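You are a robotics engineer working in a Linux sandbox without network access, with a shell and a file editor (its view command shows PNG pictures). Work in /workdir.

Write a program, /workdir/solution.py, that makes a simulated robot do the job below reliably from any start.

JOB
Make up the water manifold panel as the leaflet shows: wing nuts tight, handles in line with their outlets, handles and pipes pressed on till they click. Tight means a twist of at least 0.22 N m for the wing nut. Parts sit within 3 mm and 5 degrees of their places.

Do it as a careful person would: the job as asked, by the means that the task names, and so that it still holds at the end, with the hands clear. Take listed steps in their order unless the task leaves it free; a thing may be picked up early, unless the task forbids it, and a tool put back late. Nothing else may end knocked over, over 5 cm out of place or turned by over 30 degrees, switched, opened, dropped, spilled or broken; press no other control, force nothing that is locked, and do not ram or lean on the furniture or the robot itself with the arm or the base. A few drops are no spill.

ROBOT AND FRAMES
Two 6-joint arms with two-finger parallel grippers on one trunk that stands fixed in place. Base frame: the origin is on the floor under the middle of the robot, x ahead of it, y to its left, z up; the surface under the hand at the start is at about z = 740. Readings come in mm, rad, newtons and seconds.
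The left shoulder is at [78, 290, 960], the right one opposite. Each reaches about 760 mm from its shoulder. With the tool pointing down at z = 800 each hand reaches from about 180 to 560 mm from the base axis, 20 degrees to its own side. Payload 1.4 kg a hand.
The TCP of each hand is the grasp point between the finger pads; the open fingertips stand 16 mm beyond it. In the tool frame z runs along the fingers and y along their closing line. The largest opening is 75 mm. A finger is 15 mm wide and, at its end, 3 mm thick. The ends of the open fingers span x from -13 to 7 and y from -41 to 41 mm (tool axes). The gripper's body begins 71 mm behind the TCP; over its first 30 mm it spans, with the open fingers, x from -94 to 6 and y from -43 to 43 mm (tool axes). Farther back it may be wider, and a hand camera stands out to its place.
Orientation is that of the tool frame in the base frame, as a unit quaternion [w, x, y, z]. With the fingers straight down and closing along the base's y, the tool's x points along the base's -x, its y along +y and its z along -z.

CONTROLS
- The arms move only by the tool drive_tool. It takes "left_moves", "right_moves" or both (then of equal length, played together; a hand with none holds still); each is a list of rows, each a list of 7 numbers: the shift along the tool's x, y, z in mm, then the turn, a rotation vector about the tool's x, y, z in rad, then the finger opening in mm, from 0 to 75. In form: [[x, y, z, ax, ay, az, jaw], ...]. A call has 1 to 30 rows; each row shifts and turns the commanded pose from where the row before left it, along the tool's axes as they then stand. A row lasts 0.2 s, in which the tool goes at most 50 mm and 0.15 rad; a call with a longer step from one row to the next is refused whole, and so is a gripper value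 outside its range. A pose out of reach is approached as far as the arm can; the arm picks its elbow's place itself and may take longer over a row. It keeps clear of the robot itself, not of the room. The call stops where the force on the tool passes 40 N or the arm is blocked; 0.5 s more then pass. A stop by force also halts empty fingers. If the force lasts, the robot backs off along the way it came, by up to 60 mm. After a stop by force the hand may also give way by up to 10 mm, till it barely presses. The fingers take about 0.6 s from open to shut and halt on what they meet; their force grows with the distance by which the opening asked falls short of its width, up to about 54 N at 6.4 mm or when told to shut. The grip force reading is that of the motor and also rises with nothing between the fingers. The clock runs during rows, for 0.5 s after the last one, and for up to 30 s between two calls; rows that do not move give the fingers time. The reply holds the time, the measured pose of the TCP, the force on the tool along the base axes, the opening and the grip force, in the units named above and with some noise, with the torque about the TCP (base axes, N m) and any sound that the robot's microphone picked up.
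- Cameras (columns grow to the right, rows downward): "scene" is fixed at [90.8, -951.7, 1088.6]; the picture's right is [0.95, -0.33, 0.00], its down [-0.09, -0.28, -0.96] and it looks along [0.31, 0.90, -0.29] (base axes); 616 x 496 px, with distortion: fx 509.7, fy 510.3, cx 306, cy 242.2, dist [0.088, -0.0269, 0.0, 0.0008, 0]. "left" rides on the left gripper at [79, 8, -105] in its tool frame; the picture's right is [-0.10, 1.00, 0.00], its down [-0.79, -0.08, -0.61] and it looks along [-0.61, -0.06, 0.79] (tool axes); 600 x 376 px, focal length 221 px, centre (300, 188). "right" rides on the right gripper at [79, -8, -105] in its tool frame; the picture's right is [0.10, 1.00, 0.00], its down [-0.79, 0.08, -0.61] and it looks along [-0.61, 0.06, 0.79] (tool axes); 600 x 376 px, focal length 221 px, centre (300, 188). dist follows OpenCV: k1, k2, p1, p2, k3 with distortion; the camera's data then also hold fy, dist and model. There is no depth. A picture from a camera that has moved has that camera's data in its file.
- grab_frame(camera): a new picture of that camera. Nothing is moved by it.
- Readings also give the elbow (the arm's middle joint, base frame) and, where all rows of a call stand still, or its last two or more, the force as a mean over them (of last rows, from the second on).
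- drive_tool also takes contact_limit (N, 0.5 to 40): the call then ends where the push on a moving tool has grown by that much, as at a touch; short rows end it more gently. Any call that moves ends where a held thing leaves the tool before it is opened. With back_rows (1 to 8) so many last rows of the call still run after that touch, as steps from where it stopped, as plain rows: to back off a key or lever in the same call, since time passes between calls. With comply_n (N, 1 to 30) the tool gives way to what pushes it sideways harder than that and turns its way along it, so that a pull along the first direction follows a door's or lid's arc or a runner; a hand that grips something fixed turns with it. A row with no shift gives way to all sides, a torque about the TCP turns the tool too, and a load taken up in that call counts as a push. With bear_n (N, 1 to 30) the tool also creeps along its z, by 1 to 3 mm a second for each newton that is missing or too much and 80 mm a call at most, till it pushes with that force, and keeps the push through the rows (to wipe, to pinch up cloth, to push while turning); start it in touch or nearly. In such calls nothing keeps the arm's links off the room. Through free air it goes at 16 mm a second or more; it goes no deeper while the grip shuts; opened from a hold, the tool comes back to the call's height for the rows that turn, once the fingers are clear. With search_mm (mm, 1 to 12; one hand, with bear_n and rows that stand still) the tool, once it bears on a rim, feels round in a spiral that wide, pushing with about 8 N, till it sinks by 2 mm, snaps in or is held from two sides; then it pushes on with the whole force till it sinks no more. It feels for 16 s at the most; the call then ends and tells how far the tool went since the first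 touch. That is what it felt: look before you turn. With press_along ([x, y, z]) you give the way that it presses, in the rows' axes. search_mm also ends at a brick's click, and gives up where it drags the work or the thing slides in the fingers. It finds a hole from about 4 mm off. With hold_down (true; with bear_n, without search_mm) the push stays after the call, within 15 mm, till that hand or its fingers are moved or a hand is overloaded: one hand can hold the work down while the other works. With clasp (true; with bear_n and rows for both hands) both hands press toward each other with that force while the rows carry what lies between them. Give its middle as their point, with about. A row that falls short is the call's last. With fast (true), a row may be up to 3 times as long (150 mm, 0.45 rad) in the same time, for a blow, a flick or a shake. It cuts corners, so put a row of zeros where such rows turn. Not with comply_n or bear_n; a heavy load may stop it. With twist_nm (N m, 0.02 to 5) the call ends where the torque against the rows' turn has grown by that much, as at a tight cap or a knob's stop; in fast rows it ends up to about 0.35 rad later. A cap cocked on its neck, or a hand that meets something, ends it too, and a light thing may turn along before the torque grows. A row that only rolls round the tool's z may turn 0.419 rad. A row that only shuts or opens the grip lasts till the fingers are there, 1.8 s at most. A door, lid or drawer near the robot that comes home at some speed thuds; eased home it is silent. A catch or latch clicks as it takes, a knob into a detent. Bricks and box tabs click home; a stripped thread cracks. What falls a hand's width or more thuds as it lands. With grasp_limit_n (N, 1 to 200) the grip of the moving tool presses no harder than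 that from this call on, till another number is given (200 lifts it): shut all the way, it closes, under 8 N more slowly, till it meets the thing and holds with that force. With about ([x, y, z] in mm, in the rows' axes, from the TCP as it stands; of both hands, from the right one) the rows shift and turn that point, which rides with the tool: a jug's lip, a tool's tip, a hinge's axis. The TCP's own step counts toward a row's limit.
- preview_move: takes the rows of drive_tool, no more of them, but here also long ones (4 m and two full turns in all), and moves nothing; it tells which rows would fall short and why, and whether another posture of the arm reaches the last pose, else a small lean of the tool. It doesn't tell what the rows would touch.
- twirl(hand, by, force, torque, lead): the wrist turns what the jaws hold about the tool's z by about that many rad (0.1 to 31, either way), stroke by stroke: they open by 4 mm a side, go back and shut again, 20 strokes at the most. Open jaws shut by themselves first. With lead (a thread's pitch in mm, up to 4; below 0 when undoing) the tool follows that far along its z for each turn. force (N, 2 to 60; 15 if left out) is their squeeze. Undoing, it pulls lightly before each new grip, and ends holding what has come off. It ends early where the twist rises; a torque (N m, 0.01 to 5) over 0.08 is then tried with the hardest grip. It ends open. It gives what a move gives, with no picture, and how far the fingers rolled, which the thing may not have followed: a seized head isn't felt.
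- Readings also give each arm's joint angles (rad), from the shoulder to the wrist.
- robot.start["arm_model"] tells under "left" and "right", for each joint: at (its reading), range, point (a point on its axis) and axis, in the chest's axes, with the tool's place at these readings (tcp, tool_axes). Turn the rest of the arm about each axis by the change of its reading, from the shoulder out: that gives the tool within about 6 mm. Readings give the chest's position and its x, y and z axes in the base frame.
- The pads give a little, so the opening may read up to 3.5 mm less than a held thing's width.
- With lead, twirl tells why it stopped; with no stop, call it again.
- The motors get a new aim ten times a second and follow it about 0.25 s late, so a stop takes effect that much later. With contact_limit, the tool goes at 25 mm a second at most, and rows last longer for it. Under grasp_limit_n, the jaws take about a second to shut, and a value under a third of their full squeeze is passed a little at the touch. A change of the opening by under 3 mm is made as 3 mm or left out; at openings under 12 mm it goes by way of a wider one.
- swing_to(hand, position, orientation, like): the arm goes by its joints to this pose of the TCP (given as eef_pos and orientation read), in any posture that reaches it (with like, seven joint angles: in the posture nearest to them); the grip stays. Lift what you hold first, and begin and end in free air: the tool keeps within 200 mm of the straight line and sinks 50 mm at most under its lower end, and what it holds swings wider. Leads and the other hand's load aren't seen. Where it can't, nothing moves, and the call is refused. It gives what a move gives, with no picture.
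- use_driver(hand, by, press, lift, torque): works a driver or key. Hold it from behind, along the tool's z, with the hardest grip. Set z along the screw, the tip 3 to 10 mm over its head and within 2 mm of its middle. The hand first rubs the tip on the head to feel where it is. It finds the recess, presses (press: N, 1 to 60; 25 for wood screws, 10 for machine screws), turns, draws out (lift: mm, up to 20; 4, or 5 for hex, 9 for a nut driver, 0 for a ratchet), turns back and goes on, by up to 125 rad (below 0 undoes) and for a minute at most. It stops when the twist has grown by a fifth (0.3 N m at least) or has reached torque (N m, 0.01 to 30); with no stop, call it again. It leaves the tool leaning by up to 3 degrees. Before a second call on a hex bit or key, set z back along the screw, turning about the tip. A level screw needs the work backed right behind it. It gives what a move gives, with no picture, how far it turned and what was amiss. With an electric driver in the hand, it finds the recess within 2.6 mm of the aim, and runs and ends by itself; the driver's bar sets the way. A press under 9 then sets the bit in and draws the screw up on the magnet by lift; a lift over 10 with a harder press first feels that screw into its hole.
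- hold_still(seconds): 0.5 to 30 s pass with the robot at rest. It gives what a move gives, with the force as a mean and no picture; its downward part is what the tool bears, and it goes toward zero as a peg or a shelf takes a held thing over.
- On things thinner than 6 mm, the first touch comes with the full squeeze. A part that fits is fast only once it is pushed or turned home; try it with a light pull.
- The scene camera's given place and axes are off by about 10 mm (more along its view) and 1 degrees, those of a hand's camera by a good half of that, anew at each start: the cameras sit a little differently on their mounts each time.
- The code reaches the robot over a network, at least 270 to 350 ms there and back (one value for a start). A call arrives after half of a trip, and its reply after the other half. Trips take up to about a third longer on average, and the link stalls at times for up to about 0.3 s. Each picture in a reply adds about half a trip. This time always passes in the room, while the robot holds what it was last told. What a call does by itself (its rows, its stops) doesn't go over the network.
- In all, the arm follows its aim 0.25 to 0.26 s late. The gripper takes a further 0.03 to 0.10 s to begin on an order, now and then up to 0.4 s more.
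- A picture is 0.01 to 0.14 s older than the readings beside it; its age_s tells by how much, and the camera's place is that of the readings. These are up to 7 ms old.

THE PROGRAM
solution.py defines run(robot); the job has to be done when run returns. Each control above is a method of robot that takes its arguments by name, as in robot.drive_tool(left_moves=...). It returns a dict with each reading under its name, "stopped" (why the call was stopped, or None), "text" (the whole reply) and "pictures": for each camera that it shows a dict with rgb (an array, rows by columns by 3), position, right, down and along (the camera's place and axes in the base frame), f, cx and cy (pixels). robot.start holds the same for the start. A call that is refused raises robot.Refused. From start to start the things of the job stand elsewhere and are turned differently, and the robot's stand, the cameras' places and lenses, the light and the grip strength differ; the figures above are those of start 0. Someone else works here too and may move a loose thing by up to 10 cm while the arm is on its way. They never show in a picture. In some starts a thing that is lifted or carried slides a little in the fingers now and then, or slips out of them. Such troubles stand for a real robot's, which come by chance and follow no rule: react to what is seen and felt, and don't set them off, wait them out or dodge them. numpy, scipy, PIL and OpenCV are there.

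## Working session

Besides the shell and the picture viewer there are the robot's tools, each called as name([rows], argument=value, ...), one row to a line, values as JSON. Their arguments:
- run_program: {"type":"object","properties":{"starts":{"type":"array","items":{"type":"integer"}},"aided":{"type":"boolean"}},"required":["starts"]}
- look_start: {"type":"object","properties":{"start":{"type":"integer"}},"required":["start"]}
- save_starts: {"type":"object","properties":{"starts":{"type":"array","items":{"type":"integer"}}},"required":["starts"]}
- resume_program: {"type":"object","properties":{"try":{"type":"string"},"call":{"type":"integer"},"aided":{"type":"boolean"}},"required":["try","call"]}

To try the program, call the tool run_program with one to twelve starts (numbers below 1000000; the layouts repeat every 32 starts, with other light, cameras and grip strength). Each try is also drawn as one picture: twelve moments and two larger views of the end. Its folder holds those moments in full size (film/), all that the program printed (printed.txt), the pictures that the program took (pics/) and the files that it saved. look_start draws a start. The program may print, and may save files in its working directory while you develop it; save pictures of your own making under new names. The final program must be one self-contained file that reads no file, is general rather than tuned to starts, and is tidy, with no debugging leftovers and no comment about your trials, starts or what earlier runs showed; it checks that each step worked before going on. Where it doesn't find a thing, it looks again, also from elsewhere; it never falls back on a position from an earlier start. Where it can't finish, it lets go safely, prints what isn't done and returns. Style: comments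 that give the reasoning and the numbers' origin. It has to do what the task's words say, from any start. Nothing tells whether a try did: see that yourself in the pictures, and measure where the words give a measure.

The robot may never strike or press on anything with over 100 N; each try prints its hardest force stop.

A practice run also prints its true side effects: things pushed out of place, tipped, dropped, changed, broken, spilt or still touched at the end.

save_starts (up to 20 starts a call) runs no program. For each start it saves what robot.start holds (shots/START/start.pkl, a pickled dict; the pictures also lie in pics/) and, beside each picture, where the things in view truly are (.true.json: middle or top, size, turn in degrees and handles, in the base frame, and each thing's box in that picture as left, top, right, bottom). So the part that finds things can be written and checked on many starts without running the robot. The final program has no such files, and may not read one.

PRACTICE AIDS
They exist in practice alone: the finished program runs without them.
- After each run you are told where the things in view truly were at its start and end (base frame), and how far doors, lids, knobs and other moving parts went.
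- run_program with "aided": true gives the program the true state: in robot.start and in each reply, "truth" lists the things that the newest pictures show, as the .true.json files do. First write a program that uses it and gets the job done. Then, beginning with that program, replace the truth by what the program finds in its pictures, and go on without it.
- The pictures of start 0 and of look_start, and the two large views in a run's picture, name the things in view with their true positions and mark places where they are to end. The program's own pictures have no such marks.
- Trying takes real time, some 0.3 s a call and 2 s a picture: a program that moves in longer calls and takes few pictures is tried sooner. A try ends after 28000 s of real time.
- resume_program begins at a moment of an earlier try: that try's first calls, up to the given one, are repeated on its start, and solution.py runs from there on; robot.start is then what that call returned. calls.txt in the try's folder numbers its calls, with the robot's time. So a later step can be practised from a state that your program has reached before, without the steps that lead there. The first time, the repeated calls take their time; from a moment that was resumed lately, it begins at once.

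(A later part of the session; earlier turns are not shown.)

```bash
cd /workdir; cat src/plan.py src/space.py src/shapes.py
```

```text
# ---------------------------------------------------------------- grips and routes

X, Y, Z = np.eye(3)
NEVER = 1e3   # the cost of what cannot be done


def round_about(axis, first, angles):
    return [spin(axis, a) @ first for a in np.radians(angles)]


class Kind:
    """A sort of part: its shape, how it can lie, what turns leave it the same, and how it can be held.

    A pinch is a point of the part, the closing lines through it, its width there, how far
    beyond the TCP that point may lie, and a cost that grows as the hold gets less sure.
    grips[i, k] is the tool's pose in the part's axes: the i-th way to hold it, in its k-th like copy.
    least is the share of its edges that a search must match; grey parts match other things more easily."""
    CLEAR = 5   # mm between each open finger and the part

    def __init__(self, name, shape, rests, same, pinches, least=0.35, mass=0.0):
        self.name, self.shape, self.least, self.mass = name, shape, least, mass
        self.rests = [self.resting(spin(X, np.radians(a))) for a in rests]
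        self.same = np.array([pose(R, shape.middle * Z - R @ (shape.middle * Z)) for R in same])
        self.flip = pose(spin(X, np.pi), shape.middle - spin(X, np.pi) @ shape.middle)
        self.pattern = Pattern(shape)
        grips = []
        for point, lines, width, depths, cost in pinches:
            for y in lines:
                for z in round_about(y, unit(np.cross(y, np.cross(y, Z)) if abs(y[2]) < 0.9 else X), range(0, 360, 10)):
                    R = np.array([np.cross(y, z), y, z]).T
                    # The pad's middle lies 2 mm to the fingers' wide side; near their tips it holds less well.
                    grips += [(pose(R, point - R @ [-2 + max(d - 10, 0) / 2, 0, d]), width, d, cost + max(d - 6, 0) ** 2 / 40) for d in depths]
        T, width, depth, cost = map(np.array, zip(*grips))
        fits = shape.depth(carry(T, skin(width)), 1).max(1) < 0.8
        for way in (0, 8, 16, 28):
            fits[fits] = shape.depth(carry(backed(T[fits], way), skin(width[fits] + 2 * self.CLEAR)), 3).max(1) < -2
        self.grips, self.width, self.depth, self.cost = self.same @ T[fits, None], width[fits], depth[fits], cost[fits]
        self.opening = self.width + 2 * self.CLEAR

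    def resting(self, R):
        """The pose in which the part, turned so, touches a plane with its middle over the origin."""
        return pose(R, np.r_[-(R @ self.shape.middle)[:2], -(self.shape.corners @ R[2]).min()])


def manifold_kind(colour):
    side = 1 if colour == RED else -1
    # The middle branch lies under the centre of mass; the body offers room between the branches.
    pinches = [(np.array([side * x, 0, 0]), round_about(X, k * Y, range(-30, 31, 10)), 20.3, (8,), 0) for x in (33, 41) for k in (1, -1)]
    pinches += [(np.array([0, y, 0]), round_about(Y, k * X, range(-30, 31, 10)), 30.4, (8,), 0.6) for y in (25, -25) for k in (1, -1)]
    return Kind('hot manifold' if colour == RED else 'cold manifold', manifold_shape(colour), (0,), [np.eye(3)], pinches, 0.4, 0.3)


def bar_kind():
    pinches = [(np.array([x, 0, z]), [Y], 16, (8, 11, 12.5), abs(x) / 60) for x in (-45, -36, -26, 0, 26, 36, 45) for z in (3.5, 8.5)]
    pinches += [(np.array([0, 0, 6]), [Z], 12, (8, 11), 0)]
    return Kind('clamp bar', bar_shape(), (0, 90), [spin(Z, a) @ spin(X, b) for a in (0, np.pi) for b in (0, np.pi)], pinches, 0.48)


def nut_kind():
    pinches = [(np.array([0, 0, 6.5]), [Y], 14.8, (8, 11), 0), (np.array([0, 0, 14.5]), [X], 37.6, (8, 10.5, 12.5), 0.3)]
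    return Kind('wing nut', nut_shape(), (0, 90), [np.eye(3), spin(Z, np.pi)], pinches, 0.53)


def handle_kind(colour):
    pinches = [(np.array([0, 0, 10]), [Y], 16, (7, 10, 12), 0), (np.array([0, 0, 10]), [X], 39.6, (7, 10, 12), 0.1),
               (np.array([0, 0, 8.5]), [Z, -Z], 17, (10,), 0.1)]
    return Kind('red handle' if colour == RED else 'blue handle', handle_shape(colour), (0, 87, 180),
                [np.eye(3), spin(Z, np.pi)], pinches)


def pipe_kind(colour):
    pinches = [(np.array([0, 0, 72]), [X], 16, (0, 9), 0)]
    same = [spin(Z, a) @ spin(X, b) for a in np.radians(range(0, 360, 15)) for b in (0, np.pi)]
    return Kind('red pipe' if colour == RED else 'blue pipe', pipe_shape(colour), (0, 90), same, pinches, 0.42)


def lean_of(T):
    return np.arccos(np.clip(-T[..., 2, 2], -1, 1))


def pose_costs(arm, relief, T, opening, rise):
    """What it costs to have the open hand at each of these poses, and to get to and from them."""
    shape, opening, T = T.shape[:-2], np.broadcast_to(opening, T.shape[:-2]).ravel(), T.reshape(-1, 4, 4)
    lean, cost = lean_of(T), np.full(len(T), 2 * NEVER)
    # The gripper's body meets the bench at a lean of about 55 degrees; only higher up can it lean more.
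    ok = np.nonzero(lean < np.minimum(0.95 + (T[:, 2, 3] - BOARD_Z).clip(0) / 150, 1.5))[0]
    room, slack = np.full((2, len(T)), 9.)
    for way in (lambda T: T, lambda T: backed(T, 35), lambda T: moved(T, rise * UP)):
        room[ok] = np.minimum(room[ok], arm.reaches(way(T[ok]), relief))
        ok = ok[room[ok] > 0.04]
    for way in (0, 14, 35):
        slack[ok] = np.minimum(slack[ok], relief.slack(backed(T[ok], way), opening[ok]))
        cost[ok] = NEVER + 0.55 - slack[ok]   # tells a search how near it has come
        ok = ok[slack[ok] > 0.55]
    blind = relief.hides((backed(T[ok], 15) @ arm.lens)[:, :3, 3], T[ok, :3, 3], 45, 2)
    # A closing line that slopes shoves the part with its lower finger.
    cost[ok] = (lean[ok] / 0.6) ** 2 + 1.2 / slack[ok] ** 2 + 0.08 / room[ok] + 3 * T[ok, 2, 1] ** 2 + 2 * blind
    return cost.reshape(shape)


def picks(arm, relief, bare, part):
    """For each way to hold the part: the cost and the pose of the best pick where it lies.

    bare is the relief without the part: on it, the jaws must be free to shut. In a tight place
    the hand may stand somewhat askew or aside, as the shutting jaws square the part."""
    kind = part.kind
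    way, copy = np.nonzero(arm.room(part.T @ kind.grips) > -0.3)
    way, copy = (index[lean_of(part.T @ kind.grips[way, copy]) < 1.6] for index in (way, copy))
    small = min(25 / kind.shape.radius, 1)
    usual = np.array([0.22, 0.07, 0.3 * small, 4, 3, 3, 4])   # turns, shifts and the gap beside each finger
    off, tried = np.zeros((len(way), 7)), []
    for turn in range(4):
        pinch = pose(None, [-2, 0, 10])
        T = part.T @ kind.grips[way, copy] @ pinch @ poses(rot(off[:, :3]), off[:, 3:6]) @ inv(pinch)
        opening = np.minimum(kind.width[way] + 2 * (kind.CLEAR + off[:, 6]), 75)
        cost = pose_costs(arm, relief, T, opening, 30) + ((off / usual) ** 2).sum(1)
        for share in (0, 0.5):
            ok = np.nonzero(cost < NEVER)[0]
            cost[ok] += NEVER * (bare.slack(T[ok], kind.width[way[ok]] * (1 - share) + opening[ok] * share) < 0.2)
        tried.append((way, cost, T))
        if not len(way) or cost.min() < 2 and not turn:
            break
        parents = np.repeat(np.argsort(cost)[:250], 14)
        way, copy = way[parents], copy[parents]
        off = (off[parents] + DICE.normal(size=(len(way), 7)) * usual * 0.7 ** (turn + 1)).clip(-1.8 * usual, 1.8 * usual)
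        off[:, 5] = np.maximum(off[:, 5], np.minimum(kind.depth[way] - 13, 0))   # the pads must still cover it
    way, cost, T = map(np.concatenate, zip(*tried))
    best = [(2 * NEVER, None)] * len(kind.grips)
    for i in np.argsort(-cost):
        best[way[i]] = cost[i], T[i]
    return best


def eased(places, grips, kind):
    """The poses in which to let a part go so that it settles at these places.

    A small part rights itself from about 40 degrees, so up to 18 of a strong lean are saved."""
    T = places @ grips
    tilt = (lean_of(T) - 0.45).clip(0, 0.31) * (kind.shape.radius < 30)
    R = rot(unit(np.cross(UP, T[..., :3, 2]) + 1e-9).reshape(-1, 3) * tilt.reshape(-1, 1)).reshape(T.shape[:-2] + (3, 3))
    middle = carry(places, kind.shape.middle[None])[..., 0, :]
    return poses(R, middle - np.einsum('...ij,...j->...i', R, middle) + (0.5 + 9 * tilt[..., None]) * UP) @ places


def resting_places(kind, spots):
    """The part in each way that it can lie, at each of these spots, turned in steps of 30 degrees."""
    return np.array([pose(spin(UP, a), spot) @ rest for spot in spots for rest in kind.rests for a in np.radians(range(0, 360, 30))])


class Route:
    """The cheapest way of a part to one of its goals, set down and gripped anew as often as needed."""
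    REGRIP = 4   # what one more stop on the way costs

    def __init__(self, part, picks, reliefs, goals, goal_costs, spots):
        kind, self.part, self.reliefs = part.kind, part, reliefs
        self.picks = picks
        self.places = {arm: np.broadcast_to(goals[:, None, None], (len(goals),) + kind.grips.shape) for arm in reliefs}
        self.then = {arm: goal_costs(arm, reliefs[arm], goals[:, None, None] @ kind.grips, kind.opening[:, None]) for arm in reliefs}
        self.goals = len(goals)
        self._choose()
        if self.cost > 2 * self.REGRIP and len(spots):
            self._add_stops(resting_places(kind, spots)[:, None, None])
            self._choose()

    def _costs(self, arm, T):
        return pose_costs(arm, self.reliefs[arm], T, self.part.kind.opening[:, None], 30)

    def _add_stops(self, stops):
        kind, arms = self.part.kind, list(self.reliefs)
        drops = eased(stops, kind.grips, kind)
        up = np.array([self._costs(arm, stops @ kind.grips).min(2) + kind.cost for arm in arms])
        down = np.array([self._costs(arm, drops @ kind.grips) + self.REGRIP for arm in arms])
        onward = np.array([self.then[arm].min((0, 2)) for arm in arms])
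        for _ in range(4):
            value = (up + onward[:, None]).min((0, 2))
            onward = np.minimum(onward, (down.min(3) + value[:, None]).min(1))
        self.stops = stops[:, 0, 0]
        for arm, costs in zip(arms, down):
            self.places[arm] = np.concatenate([self.places[arm], drops])
            self.then[arm] = np.concatenate([self.then[arm], costs + value[:, None, None]])

    def _choose(self):
        kind = self.part.kind
        totals = {arm: [pick[0] for pick in self.picks[arm]] + kind.cost + self.then[arm].min((0, 2)) for arm in self.reliefs}
        self.arm = arm = min(totals, key=lambda arm: totals[arm].min())
        self.way, self.cost = totals[arm].argmin(), totals[arm].min()
        then = self.then[arm][:, self.way]
        place, copy = np.unravel_index(then.argmin(), then.shape)
        if self.cost >= NEVER:
            return
        self.pick = inv(self.part.T) @ self.picks[arm][self.way][1]
        # Of the like copies of the grip, one is the pick's as the part lies, and one suits the next place.
        self.grip = min(kind.grips[self.way], key=lambda G: np.dot(apart(G, self.pick), (1, 100)))
        self.hold = kind.grips[self.way, copy]
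        self.goal = place if place < self.goals else None
        self.target = self.places[arm][place, self.way, copy]
        self.settled = self.target if place < self.goals else self.stops[place - self.goals]


# ---------------------------------------------------------------- free space

def _hand_points():
    """Points on the hand's skin, the side to which the jaws move each, and the margin that each wants."""
    sections = np.vstack([FINGER, [-61, -92, 5, 2.7, 31]])
    rows = []
    for z in (15.5, 13, 10, 6, 2, -3, -8, -14, -20, -27, -34, -42, -51, -61):
        x0, x1, y0, y1 = (np.interp(-z, -sections[:, 0], column) for column in sections.T[1:])
        depth = 15.5 - z
        for x in np.linspace(x0, x1, int((x1 - x0) / (5 + depth / 8)) + 2):
            rows += [(x, side * y, z, side, 1 + depth / 16) for side in (1, -1) for y in (y0, y1)]
    rows += [(x, y, -71, 0, 6) for x in np.linspace(-94, 6, 6) for y in np.linspace(-43, 43, 6)]
    rows += [(x, y, -101, 0, 7) for x in np.linspace(-94, 6, 5) for y in (-46, 0, 46)]
    rows += [(x, y, -110, 0, 9) for x in (18, 32, 46, 60) for y in (-9, 9)]   # the camera's stalk, and the camera
    rows += [(92 + x, y, -116 + z, 0, 10) for x, z in ((-17, 0), (-9, 15), (9, 15), (17, 0), (5, -17)) for y in (-17, 0, 17)]
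    rows += [(x, y, z, 0, 9) for z in (-135, -165, -200) for x, y in
             ((-5, 0), (-25, 32), (-25, -32), (-60, 38), (-60, -38), (-100, 36), (-100, -36), (-132, 15), (-132, -15))]
    rows = np.array(rows, 'f4')
    return rows[:, :3], rows[:, 3:4] * np.array([0, 0.5, 0], 'f4'), rows[:, 4]


SKIN, SKIN_OPENS, SKIN_MARGIN = _hand_points()


def skin(opening):
    return SKIN + SKIN_OPENS * np.asarray(opening, 'f4')[..., None, None]


class Relief:
    """The room as a map of heights on a 1 mm grid, as one arm has to mind it."""
    CORNER, SIZE = np.array([0, -850]), (950, 1500)
    STEPS = np.array([0, 1, 2, 4, 7, 11, 17, 24], 'f4')   # the map is also kept widened by so many mm
    STAND = 165, 862   # the front edge and the top of the plate that carries the arms, by preview_move

    def __init__(self, things, posts=()):
        height = self.height = np.full(self.SIZE, BENCH_Z, 'f4')
        height[:self.STAND[0], 350:1350] = self.STAND[1]
        for thing in things:
            for solid in thing.shape.solids * (not thing.rough):
                self._draw(solid, thing.T)
        for p in posts:   # the other arm's foot and hand
            self._draw(rod(NONE, 2, p[:2], 125, 0, 1400), np.eye(4))
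        maps = [height]
        for r in range(int(self.STEPS[-1])):
            height = cv2.dilate(height, cv2.getStructuringElement(cv2.MORPH_RECT if r % 3 == 1 else cv2.MORPH_CROSS, (3, 3)))
            if r + 1 in self.STEPS:
                maps.append(height)
        self.maps = np.array(maps).reshape(len(maps), -1)

    def _draw(self, solid, T):
        corners, normals = carry(T, solid.corners) - np.append(self.CORNER, 0), solid.normals @ T[:3, :3].T
        low, high = (np.clip(c[:2], 0, self.SIZE).astype(int) for c in (corners.min(0), corners.max(0) + 2))
        patch, up = self.height[low[0]:high[0], low[1]:high[1]], normals[:, 2] > 0.1
        if patch.size:
            hull = cv2.convexHull(np.rint((corners[:, :2] - low)[:, ::-1] * 8).astype('i4'))
            covered = cv2.fillConvexPoly(np.zeros(patch.shape, 'u1'), hull, 1, shift=3) > 0
            x, y = (np.arange(low[k], high[k]) + self.CORNER[k] - T[k, 3] for k in (0, 1))
            faces = [(d - n[0] * x[:, None] - n[1] * y) / n[2] for n, d in zip(normals[up], solid.offsets[up])]
            np.maximum(patch, np.min(faces, 0) + T[2, 3], out=patch, where=covered)

    def cells(self, p):
        i = np.rint(p[..., :2] - self.CORNER).astype('i4')
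        return i[..., 0].clip(0, self.SIZE[0] - 1) * self.SIZE[1] + i[..., 1].clip(0, self.SIZE[1] - 1)

    def top(self, p, step=0):
        return self.maps[step][self.cells(p)]

    def gap(self, p, below=2):
        """About how far points are from what stands there; at rest a gap below counts double, as heights are surer."""
        cells, gap = self.cells(p), -99
        for r, heights in zip(self.STEPS, self.maps):
            gap = np.maximum(gap, np.minimum(r + 0.5, below * (p[..., 2] - heights[cells])))
        return gap

    def slack(self, T, opening):
        """The hand's least gap at each of these poses, as a multiple of the margin that it wants."""
        T, slack = T.astype('f4'), np.zeros(len(T))
        opening = np.broadcast_to(opening, len(T))
        for i in range(0, len(T), 500):
            part = slice(i, i + 500)
            slack[part] = (self.gap(carry(T[part], skin(opening[part]))) / SKIN_MARGIN).min(1)
        return slack

    def hides(self, eyes, p, own=25, step=4):
        """Whether something stands between each eye and its point; so many mm at the point are its own."""
        way = (eyes - p)[:, None]
        shares = (np.arange(own, 200, 3)[:, None] / np.linalg.norm(way, axis=2, keepdims=True)).clip(0, 1)
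        steps = eyes[:, None] - way * (1 - shares)
        return (self.top(steps, step) > steps[..., 2]).any(1)


# ---------------------------------------------------------------- the parts
# All sizes are the parts' own, in mm, measured in close pictures of them.

BENCH_Z = 740            # the surface under the hands, from the job's sheet
MAT_Z = BENCH_Z + 14     # the tray's mat
BOARD_Z = MAT_Z + 18     # the top of the panel's board
SEAT_X, SEAT_Z = 30, 25  # a seated manifold's axis, from the middle of the board's top
STUD_Y, STUD_TOP, BAR_Z = 92, 66, 40
BRANCHES = (-50, 0, 50)  # along the manifold
STEM_X, STEM_FOOT, STEM_TOP = 37, 14.4, 25.7   # from the manifold's axis
SOCKET_X, SOCKET_TOP, SOCKET_DEPTH = 78, 32, 20
PIPE_LENGTH = 90
RACK = [(x, 346) for x in (5, 65, 125)]   # the pipes' blocks, from the tray's middle, on either side


def panel_shape():
    """x points to the hot strip, y to the lettering; the origin is the middle of the board's top."""
    parts = [box(WOOD, -130, 130, -135, 135, -18, 0),
             box(RED, 95.4, 121, -75, 75, 0, 5.7), box(BLUE, -121, -95.4, -75, 75, 0, 5.7)]
    for s in (1, -1):
        ys = s * 84.2, s * 100.1
        parts += [box(GREY, -56, 56, *ys, 0, 10), box(GREY, -12, 12, s * 101, s * 107, 0, 47.5),
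                  prism(GREY, 1, [(-14.2, 10), (14.2, 10), (14.2, 25), (12.5, 29), (-12.5, 29), (-14.2, 25)], *ys),
                  rod(STEEL, 2, (0, s * STUD_Y), 2.9, 29, STUD_TOP, sides=12)]
        parts += [prism(GREY, 1, [(k * 46, 10), (k * 56, 10), (k * 56, 28.8), (k * 48, 28.8), (k * 46, 25)], *ys)
                  for k in (1, -1)]
    return Shape(parts)


def manifold_shape(colour):
    """In the panel's axes when seated; the origin is the middle of the body's axis."""
    side = 1 if colour == RED else -1
    parts = [rod(colour, 1, (0, 0), 15.2, -103.7, 103.7),
             rod(colour, 1, (0, 0), 18.9, 77, 82.4), rod(colour, 1, (0, 0), 18.9, -82.4, -77),
             rod(BRASS, 1, (0, 0), 13.3, 103.7, 122, sides=6, phase=0.5),
             rod(BRASS, 1, (0, 0), 12.6, -109.5, -103.7, sides=6, phase=0.5)]
    for y in BRANCHES:
        stem, socket = (side * STEM_X, y), (side * SOCKET_X, y)
        parts += [rod(colour, 0, (y, 0), 10.15, 0, socket[0]),
                  rod(colour, 2, socket, 12.1, -18.6, 11), rod(BRASS, 2, socket, 12.1, 11, SOCKET_TOP),
                  rod(HOLE, 2, socket, 8.8, SOCKET_TOP - 1, SOCKET_TOP + 0.05),
                  rod(BRASS, 2, stem, 9.2, 8, STEM_FOOT), rod(STEEL, 2, stem, 3.6, STEM_FOOT, STEM_TOP, sides=12)]
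    return Shape(parts)


def handle_shape(colour):
    """The blades lie along x; the origin is the mouth of the hub's hole."""
    half = [(18.6, 3.9), (19.8, 5.1), (19.8, 14.9), (18.6, 16.1)]
    return Shape([rod(colour, 2, (0, 0), 8, 0, 17.2), prism(colour, 1, half + [(-x, z) for x, z in half[::-1]], -4.5, 4.5),
                  rod(HOLE, 2, (0, 0), 4.3, -0.05, 1, sides=12)])


def nut_shape():
    """The wings lie along x; the origin is the middle of the hub's underside."""
    wing = np.array([(6.8, 2.3), (12.1, 4), (18.9, 12.2), (18.5, 17), (17.3, 19.7), (12.3, 19.6), (6, 10)])
    return Shape([rod(STEEL, 2, (0, 0), 7.8, 0, 11, taper=0.89), rod(HOLE, 2, (0, 0), 3.35, -0.05, 11.05, sides=12)]
                 + [prism(STEEL, 1, wing * [k, 1], -1.6, 1.6) for k in (1, -1)])


def bar_shape():
    return Shape([box(BLACK, -52, 52, -8, 8, 0, 11.8), rod(HOLE, 2, (0, 0), 4, -0.05, 11.85, sides=12)])


def pipe_shape(colour):
    return Shape([rod(colour, 2, (0, 0), 8, 0, PIPE_LENGTH), rod(HOLE, 2, (0, 0), 6, PIPE_LENGTH - 1, PIPE_LENGTH + 0.05)])


def tray_shape():
    """The mat with its two end rims and the blocks that hold the pipes."""
    parts = [box(MAT, -163, 163, -393.5, 393.5, -1.1, 0), box(WOOD, -163.2, 163.2, -400.8, 400.8, -14, -1.1)]
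    for s in (1, -1):
        parts.append(box(WOOD, -163.2, 163.2, s * 393.2, s * 400.8, -1.1, 13.1))
        parts += [box(WOOD, x - 18, x + 18, s * y - 18, s * y + 18, 0, 20) for x, y in RACK]
    return Shape(parts)


def leaflet_shape():
    """The room kept clear for the leaflet, from its foot on the bench; it leans back by about 28 degrees."""
    return Shape([prism(NONE, 1, [(-4, 0), (135, 300), (220, 300), (220, 0)], -290, 290)])


def stand_shape():
    """The plate that carries the arms, a little generous: it hides the bench's near edge."""
    return Shape([box(HAND, 0, 170, -500, 500, 850, 866)])


# A finger's sections: z, then its x from and to and its y from and to, y counted from the pad.
FINGER = np.array([[15.3, -3.6, 5.5, 0.4, 1.5], [13, -6.6, 6, 0.2, 1.8], [10, -9.7, 6.3, 0.1, 2.3], [0, -18, 5.8, 0.2, 4.1],
                   [-12, -28.6, 5.6, 0.6, 6.7], [-26, -40.7, 5.5, 1.5, 12.3], [-40, -55.5, 5.2, 1.7, 18.5]])


def fingers_shape(opening):
    parts = []
    for side in (1, -1):
        rings = [[(x, side * (y + opening / 2), z) for x, y in ((x0, y0), (x1, y0), (x1, y1), (x0, y1))]
                 for z, x0, x1, y0, y1 in FINGER]
        parts += [Solid(HAND, a, b) for a, b in zip(rings, rings[1:])]
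    return Shape(parts)


def palm_shape():
    """The fingers' roots, the gripper's body and the wrist, a little generous: it only hides things."""
    return Shape([prism(HAND, 1, [(7, -38), (-56, -38), (-96, -58), (-96, -72), (7, -72)], -66, 66),
                  box(HAND, -96, 8, -45, 45, -104, -72), box(HAND, -135, -10, -36, 36, -220, -104)])
```

```bash
cd /workdir; cat src/work.py; cat exp/full.py
```

```text
# ---------------------------------------------------------------- looking

class Part(Thing):
    def __init__(self, world, kind):
        super().__init__(world, kind.name, kind.shape)
        self.kind, self.seat = kind, None   # the seat is set once it is fitted
        self.width = None                   # as it was last gripped
        self.misses = 0                     # in how many pictures in a row it was not where I thought
        self.colour = kind.shape.stuff[0]
        self.tight, self.stalls = False, 0  # of a nut: how many strokes in a row the twist has ended

    @property
    def middle(self):
        return carry(self.T, self.shape.middle[None])[0]

    def doubt(self, yaw, tilt, level, height):
        """The covariance of its pose when it may have turned about its middle and shifted."""
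        A = adjoint(pose(None, self.shape.middle))
        return A @ spread(self.T[2, :3], yaw, tilt, level, height) @ A.T

    def lay(self, T, carrier, *doubt):
        self.put(T, 0, carrier)
        self.loosen(self.doubt(*doubt))
        self.misses = 0


class Lookout:
    """The robot with all that it knows about the work, and how it comes to know it."""
    SURE, LOST = 0.55, 0.36   # a thing's share of matched edges: it is surely there; it is not
    HIGH = MAT_Z + 125        # the fingers keep above this till all tall things are found

    def __init__(self, robot):
        self.robot, self.world = robot, World()
        self.surveyed = self.troubled = False
        self.arms = left, right = [Arm(self.world, robot, hand) for hand in ('left', 'right')]
        left.other, right.other = right, left
        for arm in self.arms:   # its own fingers tell how each camera sits
            view = View(arm, robot.start['pictures'][arm.hand])
            arm.set(view.q)
            self.world.fit(view, [arm.fingers], 3, 32)
        self.panel, self.tray = Thing(self.world, 'panel', panel_shape()), Thing(self.world, 'tray', tray_shape())
        self.leaflet = Ghost(leaflet_shape(), pose(None, [190, 0, BENCH_Z - MAT_Z]), self.tray)   # till seen: right behind it

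        def several(kind, count):
            return [Part(self.world, kind) for _ in range(count)]

        self.manifolds = {colour: several(manifold_kind(colour), 1) for colour in (RED, BLUE)}
        self.pipes = {colour: several(pipe_kind(colour), 3) for colour in (RED, BLUE)}
        self.handles = {colour: several(handle_kind(colour), 3) for colour in (RED, BLUE)}
        self.bars, self.nuts = several(bar_kind(), 2), several(nut_kind(), 2)
        self.parts = [m for m in self.world.members if isinstance(m, Part)]
        Thing(self.world, 'stand', stand_shape(), 0, rough=True).local = np.eye(4)

    def standing(self, but=()):
        """All that has been found and is not in a hand."""
        return [t for t in self.world.things() if not isinstance(t.carrier, Arm) and t not in but]

    def loose(self):
        return [part for part in self.parts if part.seat is None and part.local is not None]

    def relief(self, posts=(), but=(), more=()):
        return Relief(self.standing(but) + [self.leaflet] * (self.tray.local is not None) + list(more), posts)

    def nearest(self, point):
        return min(self.arms, key=lambda arm: np.linalg.norm(point - arm.chain.point[0]))

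    def look(self, arm, watch=None, doubt=(0.08, 0.05, 2.5, 1), turns=(0,)):
        """Takes a picture and fits all that is known to it; the watched part may have moved, and turned by one of these angles."""
        world, view = self.world, arm.picture()
        things = self.standing() + [arm.fingers] + [arm.held] * (arm.held is not None)
        ground = [self.panel, self.tray] + [part for part in self.parts if part.seat is not None]
        before, fits = world.save(), []
        # Where the picture and the model disagree, the arm's play has flipped or the panel was shoved.
        for play, shove in ((0, 0), (4, 0), (1, 5)):
            world.restore(before)
            arm.loosen(play)
            self.panel.loosen(spread(Z, shove / 200, 0, shove, 0))
            view.report = world.fit(view, things)
            share = view.share(*ground)
            fits.append((self.SURE if share is None else share - 0.05 * len(fits), view.report, world.save()))
            if fits[-1][0] >= self.SURE:
                break
        share, view.report, after = max(fits, key=lambda fit: fit[0])
        world.restore(after if share > self.LOST else before)
        if arm.held is not None:   # it may have slid along the pads or turned between them
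            A = adjoint(inv(arm.held.local) @ pose(None, [0, 0, 8]))
            self._refit(view, arm.held, A @ np.diag(np.array([0.04, 0.2, 0.06, 3.5, 0.4, 3.5]) ** 2) @ A.T)
        if watch is not None:
            self._refit(view, watch, watch.doubt(*doubt), turns)
        for part in self.parts:
            share = view.share(part)
            if share is not None:
                part.misses = 0 if share > self.SURE else part.misses + (share < self.LOST)
        world.even_out(view)
        view.anchor(self.panel if self.tray.local is None else self.tray)
        return view

    def _refit(self, view, part, cov, turns=(0,)):
        """Fits a part that matches poorly again, with more freedom, and keeps that if it is clearly better."""
        if view.share(part) is None:
            return
        (first, length), saved = view.report[part], self.world.save()
        best = saved
        for turn in turns:
            if view.share(part) < 0.76:   # at its true pose a part mostly matches better than this
                self.world.restore(saved)
                part.local = part.local @ pose(spin(Z, turn))
                part.loosen(cov)
                share, seen = self.world.fit(view, [part], 3).get(part, (0, 0))
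                if share > max(first + 0.1, view.share(part)) and seen > max(0.7 * length, 25):
                    view.report[part], best = (share, seen), self.world.save()
        self.world.restore(best)

    def viewpoint(self, arm, target, relief, distance, low, unlike=()):
        """A near pose from which the hand's camera sees the point freely and from a new side."""
        count = 3000
        azimuth, lean, roll, u, v, far = DICE.uniform([-np.pi, 0, -np.pi, -0.3, -0.5, distance[0]],
                                                      [np.pi, 0.75, np.pi, 0.3, -0.25, distance[1]], (count, 6)).T
        R = tool(azimuth, lean, roll)
        seen = carry(arm.lens, unit(np.c_[u, v, np.ones(count)]) * far[:, None])
        T = poses(R, target - np.einsum('nij,nj->ni', R, seen))
        T = T[T[:, 2, 3] > low + 16]
        T = T[arm.reaches(T, relief) > 0.1]
        eyes = (T @ arm.lens)[:, :3, 3]
        sights = unit(eyes - target)
        cost = np.linalg.norm((arm.chain.ik(T)[0] - arm.q) * [1, 1, 1, 0.5, 0.5, 0.3], axis=1) + 6 * (0.75 - sights[:, 2]).clip(0)
        for sight in unlike:
            cost += 6 * (0.65 - np.linalg.norm(sights - sight, axis=1)).clip(0)
        best = np.argsort(cost)[:300]
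        best = best[(arm.clearance(T[best], relief) > arm.CLEAR) & ~relief.hides(eyes[best], target)]
        return T[best[0]] if len(best) else None

    def park(self, arm):
        if abs(arm.q - arm.rest).max() > 0.2:
            arm.go(arm.true(arm.rest), self.relief(), 0)

    def visit(self, arm, target, distance, low, unlike=()):
        """Takes the camera to where it sees the point, from farther off if need be; tells whether it could."""
        self.park(arm.other)
        relief = self.relief(arm.other.column)
        for more in (0, 70, 160):
            T = self.viewpoint(arm, target, relief, np.add(distance, more), low, [unit(v.camera[:3, 3] - target) for v in unlike])
            if T is not None and arm.way_to(arm.reading(T), relief) is not None:
                arm.go(T, relief)
                return True
        return False

    def inspect(self, target, above, count=2, **how):
        """Looks closely at a point from so many sides, with the fingers at least so far above it."""
        arm, views = self.nearest(target), []
        for _ in range(count):
            if self.visit(arm, target, (165, 200), target[2] + above, views):
                views.append(self.look(arm, **how))
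        return views

    def find_panel(self, arm, fresh):
        """Finds the panel by its two strips and looks at it till the arm's errors are known."""
        self.park(arm.other)
        good, pans = [], -arm.side * np.array([0.65, 1.0, 0.3, 1.3, 0])
        if not fresh:
            pans = np.arctan2(*(self.panel.T[:3, 3] - arm.chain.point[0])[1::-1]) + np.array([0, 0.15, -0.15, 0.3, -0.3])
        for turn in range(16):
            if not good:
                # From 330 mm out the camera sees the bench up to the leaflet; the arm pans till the strips show.
                azimuth = pans[turn % 5]
                p = arm.chain.point[0] + spin(UP, azimuth) @ [(330, 290, 360, 310)[turn // 5], 0, 0]
                arm.go(pose(tool(azimuth, 0.05), [p[0], p[1], MAT_Z + 240]), self.relief(arm.other.column))
            elif not self.visit(arm, self.panel.T[:3, 3], (260, 330), self.HIGH, good[-3:]):
                continue
            view, saved = arm.picture(), self.world.save()
            strips = find_strips(view)
            if strips and fresh:
                hot, cold = strips
                self.panel.put(pose(spin(UP, np.arctan2(*(hot - cold)[1::-1])), (hot + cold) / 2 - 4 * UP), spread(Z, 0.2, 0.001, 40, 0.1))
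            if strips and len(good) < 2:
                pin(self.world, view, self.panel, [[108.2, 0, 4], [-108.2, 0, 4]], strips, 4)
            if strips or good:
                view.report = self.world.fit(view, [self.panel, arm.fingers], 3)
            if (view.share(self.panel) or 0) > 0.5:
                fresh = False
                view.anchor(self.panel)
                self.world.even_out(view)
                good.append(view)
                if len(good) == 4:
                    return
            else:
                self.world.restore(saved)
        raise Trouble('the %s camera does not find the panel' % arm.hand)

    def find_tray(self, arm):
        """The panel lies about in the tray's middle; the mat's rim tells where exactly."""
        T = moved(self.panel.T, (MAT_Z - BOARD_Z) * UP)
        for turn in range(6):
            guess = pose(self.panel.T[:3, :3] @ spin(Z, np.pi * (self.panel.T[0, 0] < 0)), T[:3, 3])
            if self.visit(arm, carry(guess, np.array([[-40 + 15 * turn, arm.side * 230, 0]]))[0], (290, 350), self.HIGH):
                view, saved = arm.picture(), self.world.save()
                self.world.fit(view, [self.panel, arm.fingers])
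                self.tray.put(guess, spread(Z, 0.06, 0.001, 15 + 10 * turn, 0.3))
                view.report = self.world.fit(view, [self.tray, self.panel], 4, 50)
                if (view.share(self.tray) or 0) > 0.55:
                    return
                self.world.restore(saved)
        raise Trouble('I do not find the tray')

    def find_leaflet(self, views):
        """The leaflet's foot is where the bench's wood ends behind the tray."""
        grid = np.mgrid[190:300:3, -150:151:10, 0:1][..., 0].transpose(1, 2, 0) + (BENCH_Z - MAT_Z) * UP
        wood = clues(views, self.standing(), WOOD, carry(self.tray.T, grid)).mean(1)
        self.leaflet.local[0, 3] = grid[np.argmax(wood <= 0.5 * wood.max()), 0, 0] - 3

    def recognise(self, part, views, point, reach):
        """How well the pictures show such a part near the point, its pose there, and whether it leans."""
        search = Search(views, part.kind, point, reach, self.standing([part]))
        if not search.patches:
            return 0, None, False
        T, leans = search.lying(Relief(self.standing([part])))
        return search.share(T) * (0.93 if leans else 1), T, leans

    def accept(self, part, share, T, leans):
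        if share > part.kind.least:
            part.lay(T, self.tray, 0.05, 0.1 if leans else 0.015, 1.5, 1.5 if leans else 0.4)
            part.misses = 2 * (leans or share < part.kind.least + 0.08)   # then it wants a closer look
        return share > part.kind.least

    def hunches(self, kind, views, count):
        """The places that most likely hold an unknown part of this kind."""
        places = np.mgrid[-230:250:4, -520:521:4, 0:1][..., 0].transpose(1, 2, 0)
        grid = carry(self.tray.T, places)
        grid[..., 2] = Relief(self.standing()).top(grid) + min(kind.shape.radius / 3, 20 if kind.mass else 8)
        density = clues(views, self.standing(), kind.pattern.own, grid)
        density[(places[..., 0] > self.leaflet.local[0, 3] - 10) & (abs(places[..., 1]) < 260)] = 0
        density[(abs(places[..., :2]) > [165, 400]).any(2)] *= 0.6   # the room beyond the bench shows there too
        density = cv2.GaussianBlur(density, (0, 0), kind.shape.radius / 11)
        peaks = (density == cv2.dilate(density, np.ones((int(kind.shape.radius / 4) * 2 + 1,) * 2))) & (density > 0.03)
        return grid[peaks][np.argsort(-density[peaks])[:count]]

    def pick_out(self, parts, views):
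        """Finds in these pictures those of the parts that are still missing."""
        self.find_pipes(views)
        for kind in dict.fromkeys(part.kind for part in parts if part.local is None):
            missing, found = [part for part in parts if part.kind is kind and part.local is None], []
            for point in self.hunches(kind, views, 2 * len(missing) + 3):
                found.append(self.recognise(missing[0], views, point, 8 + kind.shape.radius / 3))
                if sum(share > kind.least + 0.1 for share, _, _ in found) == len(missing):
                    break
            for share, T, leans in sorted(found, key=lambda find: -find[0]):
                taken = [part.middle for part in self.parts if part.local is not None]
                if missing and share and all(np.linalg.norm(carry(T, kind.shape.middle[None]) - p) > 14 for p in taken):
                    if self.accept(missing[0], share, T, leans):
                        missing.pop(0)

    def find_pipes(self, views):
        """Which colour of pipe stands in each of the tray's blocks, if any."""
        for x, y in [(x, side * y) for x, y in RACK for side in (1, -1)]:
            T = self.tray.T @ pose(None, [x, y, 0])
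            axis = carry(T, np.outer(np.arange(26, 80, 4), UP))
            shares = {colour: clues(views, [self.panel, self.tray], colour, axis).mean() for colour in self.pipes}
            colour = max(shares, key=shares.get)
            missing = [pipe for pipe in self.pipes[colour] if pipe.local is None]
            if missing and shares[colour] > 0.4 and all(np.linalg.norm(part.middle - axis[5]) > 20 for part in self.loose()):
                missing[0].lay(T, self.tray, 0.01, 0.015, 1, 0.3)

    def stations(self, arm):
        """Points that together show one arm's half of the tray and of the bench round it."""
        places = (150, 60), (30, 240), (90, 370), (-110, 360), (-130, 220), (-150, 70)
        return carry(self.tray.T, np.array([(x, arm.side * y, 0) for x, y in places]))

    def survey(self):
        """Calibrates each arm on the panel and looks over its half of the tray."""
        views = []
        for arm in self.arms:
            arm.jaw = 0.0   # shut fingers hide least
            self.find_panel(arm, self.panel.local is None)
            if self.tray.local is None:
                self.find_tray(arm)
            own = []
            for point in self.stations(arm):
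                if self.visit(arm, point, (235, 280), self.HIGH, own[-1:]):
                    own.append(self.look(arm))
            views += own
        self.find_leaflet(views)
        self.pick_out(self.parts, views)
        self.surveyed = True

    def confirm(self, part, point):
        """Looks closely for the part at a point; it stays an obstacle there while the hand is near."""
        views = self.inspect(point, 30 + part.shape.radius / 2)
        part.local = None
        self.find_pipes(views)
        if part.local is None:
            self.accept(part, *self.recognise(part, views, point, 8 + part.shape.radius / 4))
        part.misses = 0
        return views

    def locate(self, part):
        """Finds a part anew: where I last had it, then round that place, then all over the bench."""
        last, views = self.panel.T[:3, 3], []
        if part.local is not None:
            last, views = part.middle, self.confirm(part, part.middle)
        ring = list(np.append(last[:2], MAT_Z) + spin(UP, np.arange(4) * np.pi / 2) @ [70, 0, 0]) * bool(views)
        corners = carry(self.tray.T, np.array([(x, y, 0) for x in (-150, 0, 150) for y in (-400, -170, 170, 400)]))
        rest = sorted([*corners, *self.stations(self.arms[0]), *self.stations(self.arms[1])], key=lambda p: np.linalg.norm(p - last))
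        for point in ring + rest:
            if part.local is None and views:
                self.pick_out([part], views[-4:])
                if part.local is not None:
                    views += self.confirm(part, part.middle)
            if part.local is not None:
                return
            arm = self.nearest(point)
            if self.visit(arm, point, (210, 260), self.HIGH - 20, views[-1:]):
                views.append(self.look(arm))
        raise Trouble('I do not find a %s' % part.name)

    def review(self, wanted):
        """Finds the wanted part if it is missing, and every loose one that is not where I thought."""
        for part in [part for part in self.loose() if part.misses >= 2 and part is not wanted]:
            with suppress(Trouble):   # it is sought again when its turn comes
                self.locate(part)
        if wanted.local is None or wanted.misses >= 2:
            self.locate(wanted)
_print = print; SEAT = [None]; NSTEP = [0]; TROUBLES = []
def rel(b, part):
    """truth of the part in the true panel's frame (middle), yaw and tilt"""
    T = b.robot.truth or []; P = [t for t in T if 'panel' in t['name']]
    if P: b.true_panel = P[0]
    if not hasattr(b, 'true_panel'): return ''
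    P = b.true_panel; words = part.name.split(); c = [t for t in T if all(w in t['name'] for w in words)]
    if not c: return ''
    R = spin(UP, np.radians(P['yaw'] + 90)); mine = carry(inv(b.panel.T), part.middle[None])[0]
    f = lambda t: (np.array(t['centre']) - [*P['centre'][:2], 772]) @ R
    t = min(c, key=lambda t: np.linalg.norm(f(t) - mine))
    return 'true-est %s yaw %d tilt %d' % ((f(t) - mine).round(1), (t['yaw'] - P['yaw'] + 90) % 180 - 90, t['tilt']) if np.linalg.norm(f(t) - mine) < 30 else 'true?'
def ms(b, part, seat): s, t, y = b.miss(part, seat); return '%s t%.1f y%.1f' % (s.round(1), t, y)
def job_hooks():
    global print
    def print(*a):
        say('PRINT', *a); TROUBLES.append(' '.join(map(str, a)).replace('Trouble: ', '')[:70])
    NOTE.append(lambda b, arm: (ms(b, arm.held, SEAT[0]) + ' ' + rel(b, arm.held)) if arm.held is not None and SEAT[0] is not None else rel(b, WATCH[0] or arm.held) if WATCH[0] or arm.held else '')
    @hook(Job, 'attempt')
    def _(f, b, step, *a):
        say('STEP', step.__name__, *[getattr(x, 'name', '') for x in a[:1]]); ok = f(b, step, *a)
        if ok and step.__name__ != 'park': NSTEP[0] += 1; mark(b, '%02d' % NSTEP[0])
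        dump()
        if len(TROUBLES) >= MOST[0] or os.path.exists('/workdir/STOP') or os.path.exists('STOP'): raise KeyboardInterrupt
        return ok
    @hook(Hands, 'route')
    def _(f, b, part, *a):
        t = time.time(); r = f(b, part, *a)
        say('ROUTE', part.name, part.middle.round(), 'tilt %.0f cost %.1f' % (np.degrees(np.arccos(part.T[2, 2].clip(-1, 1))), r.cost), r.arm.hand, 'w', part.kind.width[r.way], 'd', part.kind.depth[r.way], 'lean', np.degrees([lean_of(part.T @ r.pick), lean_of(r.target @ r.hold)]).round(), 'goal', r.goal, r.target[:3, 3].round(), '%.0fs' % (time.time() - t)); return r
    @hook(Hands, 'take')
    def _(f, b, r): SEAT[0] = None; ROUTE[0] = r; f(b, r); ROUTE[0] = None
    @hook(Arm, 'grip')
    def _(f, a, o):
        r = ROUTE[0]; e = err(a.T, r.part.T @ r.pick) if r and o == 0 else None; f(a, o)
        if e is not None: say(' grip', e, a.opening)
    @hook(Hands, 'offer')
    def _(f, b, arm, seat, mouth): SEAT[0] = seat; f(b, arm, seat, mouth)
    @hook(Arm, 'settle')
    def _(f, a, T, shake=3, free=True):
        f(a, T, shake, free)
        if not free: say(' down', ms(BENCH[0], a.held, SEAT[0]) if SEAT[0] is not None else err(a.T, T), 'F', a.reply[a.hand + '_force'])
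    @hook(Arm, 'drive')
    def _(f, a, aims, rest=0, **how):
        out = f(a, aims, rest, **how)
        if len(aims) == 1 and rest == 3 and a.held is not None: say(' press', ms(BENCH[0], a.held, SEAT[0]), 'F', a.reply.get(a.hand + '_mean force'), 'lead', (a.aim[:3, 3] - a.read[:3, 3]).round(1), a.sounds)
        return out
    @hook(Job, 'check')
    def _(f, b, part, seat, *a): say('CHECK', part.name, ms(b, part, seat), rel(b, part)); f(b, part, seat, *a)
    @hook(Job, 'plan_stroke')
    def _(f, b, nut, snug):
        p = f(b, nut, snug); PLAN[0] = '%s w%.0f d%.0f lean %.0f plan %.2f' % (p[0].hand[0], nut.kind.width[p[1]], nut.kind.depth[p[1]], np.degrees(lean_of(nut.T @ p[2])), p[3][-1]); return p
    @hook(Job, 'stroke')
    def _(f, b, nut, snug):
        FOLLOW[0] = ''; out = f(b, nut, snug); say('STROKE', PLAN[0], out, 'z %.1f' % (inv(b.panel.T) @ nut.T)[2, 3], FOLLOW[0]); return out
    @hook(Arm, 'follow')
    def _(f, a, way, **how):
        out = f(a, way, **how); FOLLOW[0] += ' %.0fN/%.2f' % (np.linalg.norm(a.reply[a.hand + '_force']), a.reply[a.hand + '_ft_torque'][2]); return out
MOST = [14]; RESUME = [None]; ROUTE = [None]; PLAN = [None]; FOLLOW = [None]
MORE.append(job_hooks)
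def experiment(robot):
    try:
        if RESUME[0]: NSTEP[0] = int(RESUME[0][-6:-4]); resumed(robot, RESUME[0], Job).build()
        else: RUN(robot)
    except KeyboardInterrupt: _print('ABORTED')
    finally: _print(len(TROUBLES) - 1, 'troubles:', '; '.join(TROUBLES[:6] + TROUBLES[6:][-2:]))
```

```bash
cd /workdir; cat src/kin.py; sed -n 1,135p src/world.py
```

```text
def unit(v):
    v = np.asarray(v, float)
    return v / np.linalg.norm(v, axis=-1, keepdims=True)


def rot(v):
    return Rot.from_rotvec(np.asarray(v, float)).as_matrix()


def rotvec(R):
    return Rot.from_matrix(R).as_rotvec()


def pose(R=None, p=(0, 0, 0)):
    T = np.eye(4)
    if R is not None:
        T[:3, :3] = R
    T[:3, 3] = p
    return T


def read_pose(r, hand):
    w, x, y, z = r[hand + '_orientation']
    return pose(Rot.from_quat([x, y, z, w]).as_matrix(), r[hand + '_eef_pos'])


DOWN = np.diag([-1., 1, -1])
UP = np.array([0., 0, 1])


def spin(axis, angle):
    """Rotation matrices about one unit axis (Rodrigues), for any shape of angles."""
    K = np.cross(np.eye(3), axis)
    a = np.asarray(angle, float)[..., None, None]
    return np.eye(3) + np.sin(a) * K + (1 - np.cos(a)) * (K @ K)


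class Chain:
    """One arm's nominal kinematics, from robot.start['arm_model']."""
    REAL = [0, 1, 3, 4, 5, 6]   # the model's third joint has no range

    def __init__(self, start, hand):
        m = start['arm_model'][hand]
        chest = np.array(start['chest position'], float)
        self.at = np.array(m['at'])[self.REAL]
        self.lo, self.hi = np.array(m['range'])[self.REAL].T
        self.point = np.array(m['point'])[self.REAL] + chest
        self.axis = unit(np.array(m['axis'])[self.REAL])
        self.home = pose(Rot.from_matrix(np.array(m['tool_axes']).T).as_matrix(), m['tcp'] + chest)
        P, A = self.point, self.axis
        wrist = P[5] + A[5] * ((P[4] - P[5]) @ A[5])
        self.wrist = (inv(self.home) @ np.append(wrist, 1))[:3]
        self.links = np.linalg.norm([P[2] - P[1], P[3] - P[2], wrist - P[3]], axis=1)
        self.shoulder = np.linalg.norm((P[1] - P[0])[:2]), P[1, 2]
        radial = np.cross(A[1], UP)
        self.sense = np.sign([A[0, 2], 1, 1, 1, A[4] @ radial, A[5] @ self.home[:3, 2]])
        self.zero = self.at - self.sense * self._angles(self.home)[0]

    def frames(self, q):
        """The motion of each link from the model's posture, for joint angles (..., 6)."""
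        q = np.asarray(q, float)
        T, out = np.eye(4), []
        for j in range(6):
            S = np.zeros(q.shape[:-1] + (4, 4))
            S[..., :3, :3] = R = spin(self.axis[j], q[..., j] - self.at[j])
            S[..., :3, 3] = self.point[j] - R @ self.point[j]
            S[..., 3, 3] = 1
            T = T @ S
            out.append(T)
        return out

    def fk(self, q):
        return self.frames(q)[-1] @ self.home

    def _angles(self, T):
        R, p = T[..., :3, :3], T[..., :3, 3]
        w = p + R @ self.wrist - self.point[0] * [1, 1, 0]
        az = np.arctan2(w[..., 1], w[..., 0])
        out = np.stack([np.cos(az), np.sin(az), 0 * az], -1)
        side = np.cross(UP, out)
        sx, sy, sz = np.moveaxis(np.einsum('...i,...ij->...j', side, R), -1, 0)
        pitch = np.pi - np.arctan2((R[..., 2] * out).sum(-1), -R[..., 2, 2])
        a, b, c = self.links
        r = np.hypot(w[..., 0], w[..., 1]) - self.shoulder[0] - c * np.sin(pitch)
        h = w[..., 2] - self.shoulder[1] - c * np.cos(pitch)
        span = np.hypot(r, h)
        bend = np.arccos(np.clip((span ** 2 - a * a - b * b) / (2 * a * b), -1, 1))
        lift = np.arctan2(r, h) - np.arctan2(b * np.sin(bend), a + b * np.cos(bend))
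        q = [az, lift, bend, pitch - lift - bend, np.arcsin(np.clip(sz, -1, 1)), np.arctan2(sx, sy)]
        return np.stack(q, -1), a + b - span

    def ik(self, T):
        """Joint angles for tool poses (..., 4, 4), and the room left to the nearest limit in rad.

        The stretched elbow counts as a limit, at 100 mm of spare reach to the radian."""
        q, spare = self._angles(T)
        q = self.zero + self.sense * q
        return q, np.minimum(np.minimum(q - self.lo, self.hi - q).min(-1), spare / 100)


# ---------------------------------------------------------------- where things are

def adjoint(T):
    """Turns a small motion (turn, shift) in T's own axes into one about the base's origin."""
    A = np.zeros((6, 6))
    A[:3, :3] = A[3:, 3:] = T[:3, :3]
    A[3:, :3] = np.cross(np.eye(3), T[:3, 3]) @ T[:3, :3]
    return A


def nudge(step):
    return pose(rot(step[:3]), step[3:])


def spread(up, yaw, tilt, level, height):
    """The covariance of a pose, from its deviations about and along an axis and across it."""
    along = np.outer(up, up)
    across = np.eye(3) - along
    return block_diag(yaw ** 2 * along + tilt ** 2 * across, height ** 2 * along + level ** 2 * across)


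def scatter(cov, count):
    scale = np.sqrt(np.diag(cov).clip(1e-18))
    size, axes = np.linalg.eigh(cov / np.outer(scale, scale))
    return DICE.normal(size=(count, len(cov))) * np.sqrt(size.clip(0)) @ axes.T * scale


class Thing:
    """A rigid body whose pose is kept relative to its carrier: the room, another thing or a hand."""

    def __init__(self, world, name, shape, size=6, rough=False):
        self.world, self.name, self.shape, self.rough = world, name, shape, rough
        self.local, self.carrier = None, None
        self.slot = world.allot(self, size)

    @property
    def T(self):
        return self.local if self.carrier is None else self.carrier.T @ self.local

    def shift(self, step):
        if len(step) and self.local is not None:
            self.local = self.local @ nudge(step)

    def jacobian(self):
        J = np.zeros((6, len(self.world.P))) if self.carrier is None else self.carrier.jacobian()
        if self.slot.stop > self.slot.start:
            J[:, self.slot] = adjoint(self.T)
        return J

    def put(self, T, cov, carrier=None):
        """Starts the estimate afresh at this pose in the base frame."""
        self.carrier, self.local = carrier, T if carrier is None else inv(carrier.T) @ T
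        P = self.world.P
        P[self.slot] = P[:, self.slot] = 0
        P[self.slot, self.slot] = cov

    def loosen(self, cov):
        self.world.P[self.slot, self.slot] += cov


class Ghost:
    """A shape at a pose relative to a thing, outside the filter."""
    rough = False

    def __init__(self, shape, local, carrier):
        self.shape, self.local, self.carrier = shape, local, carrier

    @property
    def T(self):
        return self.carrier.T @ self.local


class Limb:
    """An arm as it truly stands: the readings, corrected by what its pictures have shown.

    The errors are the base's pose, each joint's zero and give under weight, a passing
    error in each joint that fades as the arm moves on, and the camera's seat."""
    BASE, ZERO, GIVE, PLAY, MOUNT = (slice(i, i + 6) for i in range(0, 30, 6))
    USUAL = np.r_[0, -0.015, 0, 0, 0, 0, np.zeros(6), 0, 0.001, 0.001, 0.008, 0.015, 0.005, np.zeros(12)]
    SIGMA = np.r_[[0.015] * 3, [6] * 3, [0.03] * 6, 0, 0.001, 0.002, 0.008, 0.01, 0.01,
                  0.0015, 0.0015, 0.0015, 0.003, 0.003, 0.003, [0.008] * 3, [5.5] * 3]
    MASSES = 1.5, 1.0, 0.5, 0.4, 0.7   # kg, upper arm to gripper, as is usual for such an arm

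    def __init__(self, world, start, hand):
        self.world, self.hand = world, hand
        self.chain = Chain(start, hand)
        self.mount = inv(self.chain.home) @ camera_pose(start['pictures'][hand])
        self.slot = world.allot(self, 30)
        self.play = slice(self.slot.start + self.PLAY.start, self.slot.start + self.PLAY.stop)
        self.error = self.USUAL.copy()
        world.P[self.slot, self.slot] = np.diag(self.SIGMA ** 2)
        self.q = self.q_seen = self.chain.at.copy()
        self.load, self._T, self.balance = 0.0, None, np.ones(3, "f4")
        self.opening = np.inf
        self.fingers, self.palm = Thing(world, 'fingers', None, 0), Thing(world, 'palm', palm_shape(), 0, rough=True)
        for part in self.fingers, self.palm:
            part.carrier, part.local = self, np.eye(4)
        self.set(self.q, start[hand + '_opening'])

    def set(self, q, opening=None):
        self.q, self._T = np.array(q), None
        if opening is not None and abs(opening - self.opening) > 0.05:
            self.opening, self.fingers.shape = opening, fingers_shape(max(opening, 0))

    def shift(self, step):
        self.error, self._T = self.error + step, None

    def _joints(self, q):
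        F = np.array(self.chain.frames(q))
        points = np.einsum('jab,jb->ja', F[:, :3, :3], self.chain.point) + F[:, :3, 3]
        return points, np.einsum('jab,jb->ja', F[:, :3, :3], self.chain.axis), F[-1] @ self.chain.home

    def _torques(self, q):
        """What gravity puts on each joint, in N m."""
        p, axes, T = self._joints(q)
        centres = np.array([(p[1] + p[2]) / 2, (p[2] + p[3]) / 2, p[4], p[5], carry(T, np.array([[-40, 0, -95]]))[0], T[:3, 3]])
        weight = np.array([*self.MASSES, self.load])[:, None] * -9.81e-3 * UP
        return np.array([np.cross(centres[max(j - 1, 0):] - p[j], weight[max(j - 1, 0):]).sum(0) @ axes[j] for j in range(6)])

    def _bend(self, q):
        return self.error[self.ZERO] + self.error[self.PLAY] + self.error[self.GIVE] * self._torques(q)

    def _base(self):
        foot = pose(None, self.chain.point[0])
        return foot @ nudge(self.error[self.BASE]) @ inv(foot)

    def true(self, q):
        return self._base() @ self.chain.fk(q + self._bend(q))

    def reading(self, T):
        """The joint readings at which the tool truly has this pose."""
        true = self.chain.ik(inv(self._base()) @ T)[0]
        return true - self._bend(true - self._bend(true))
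```

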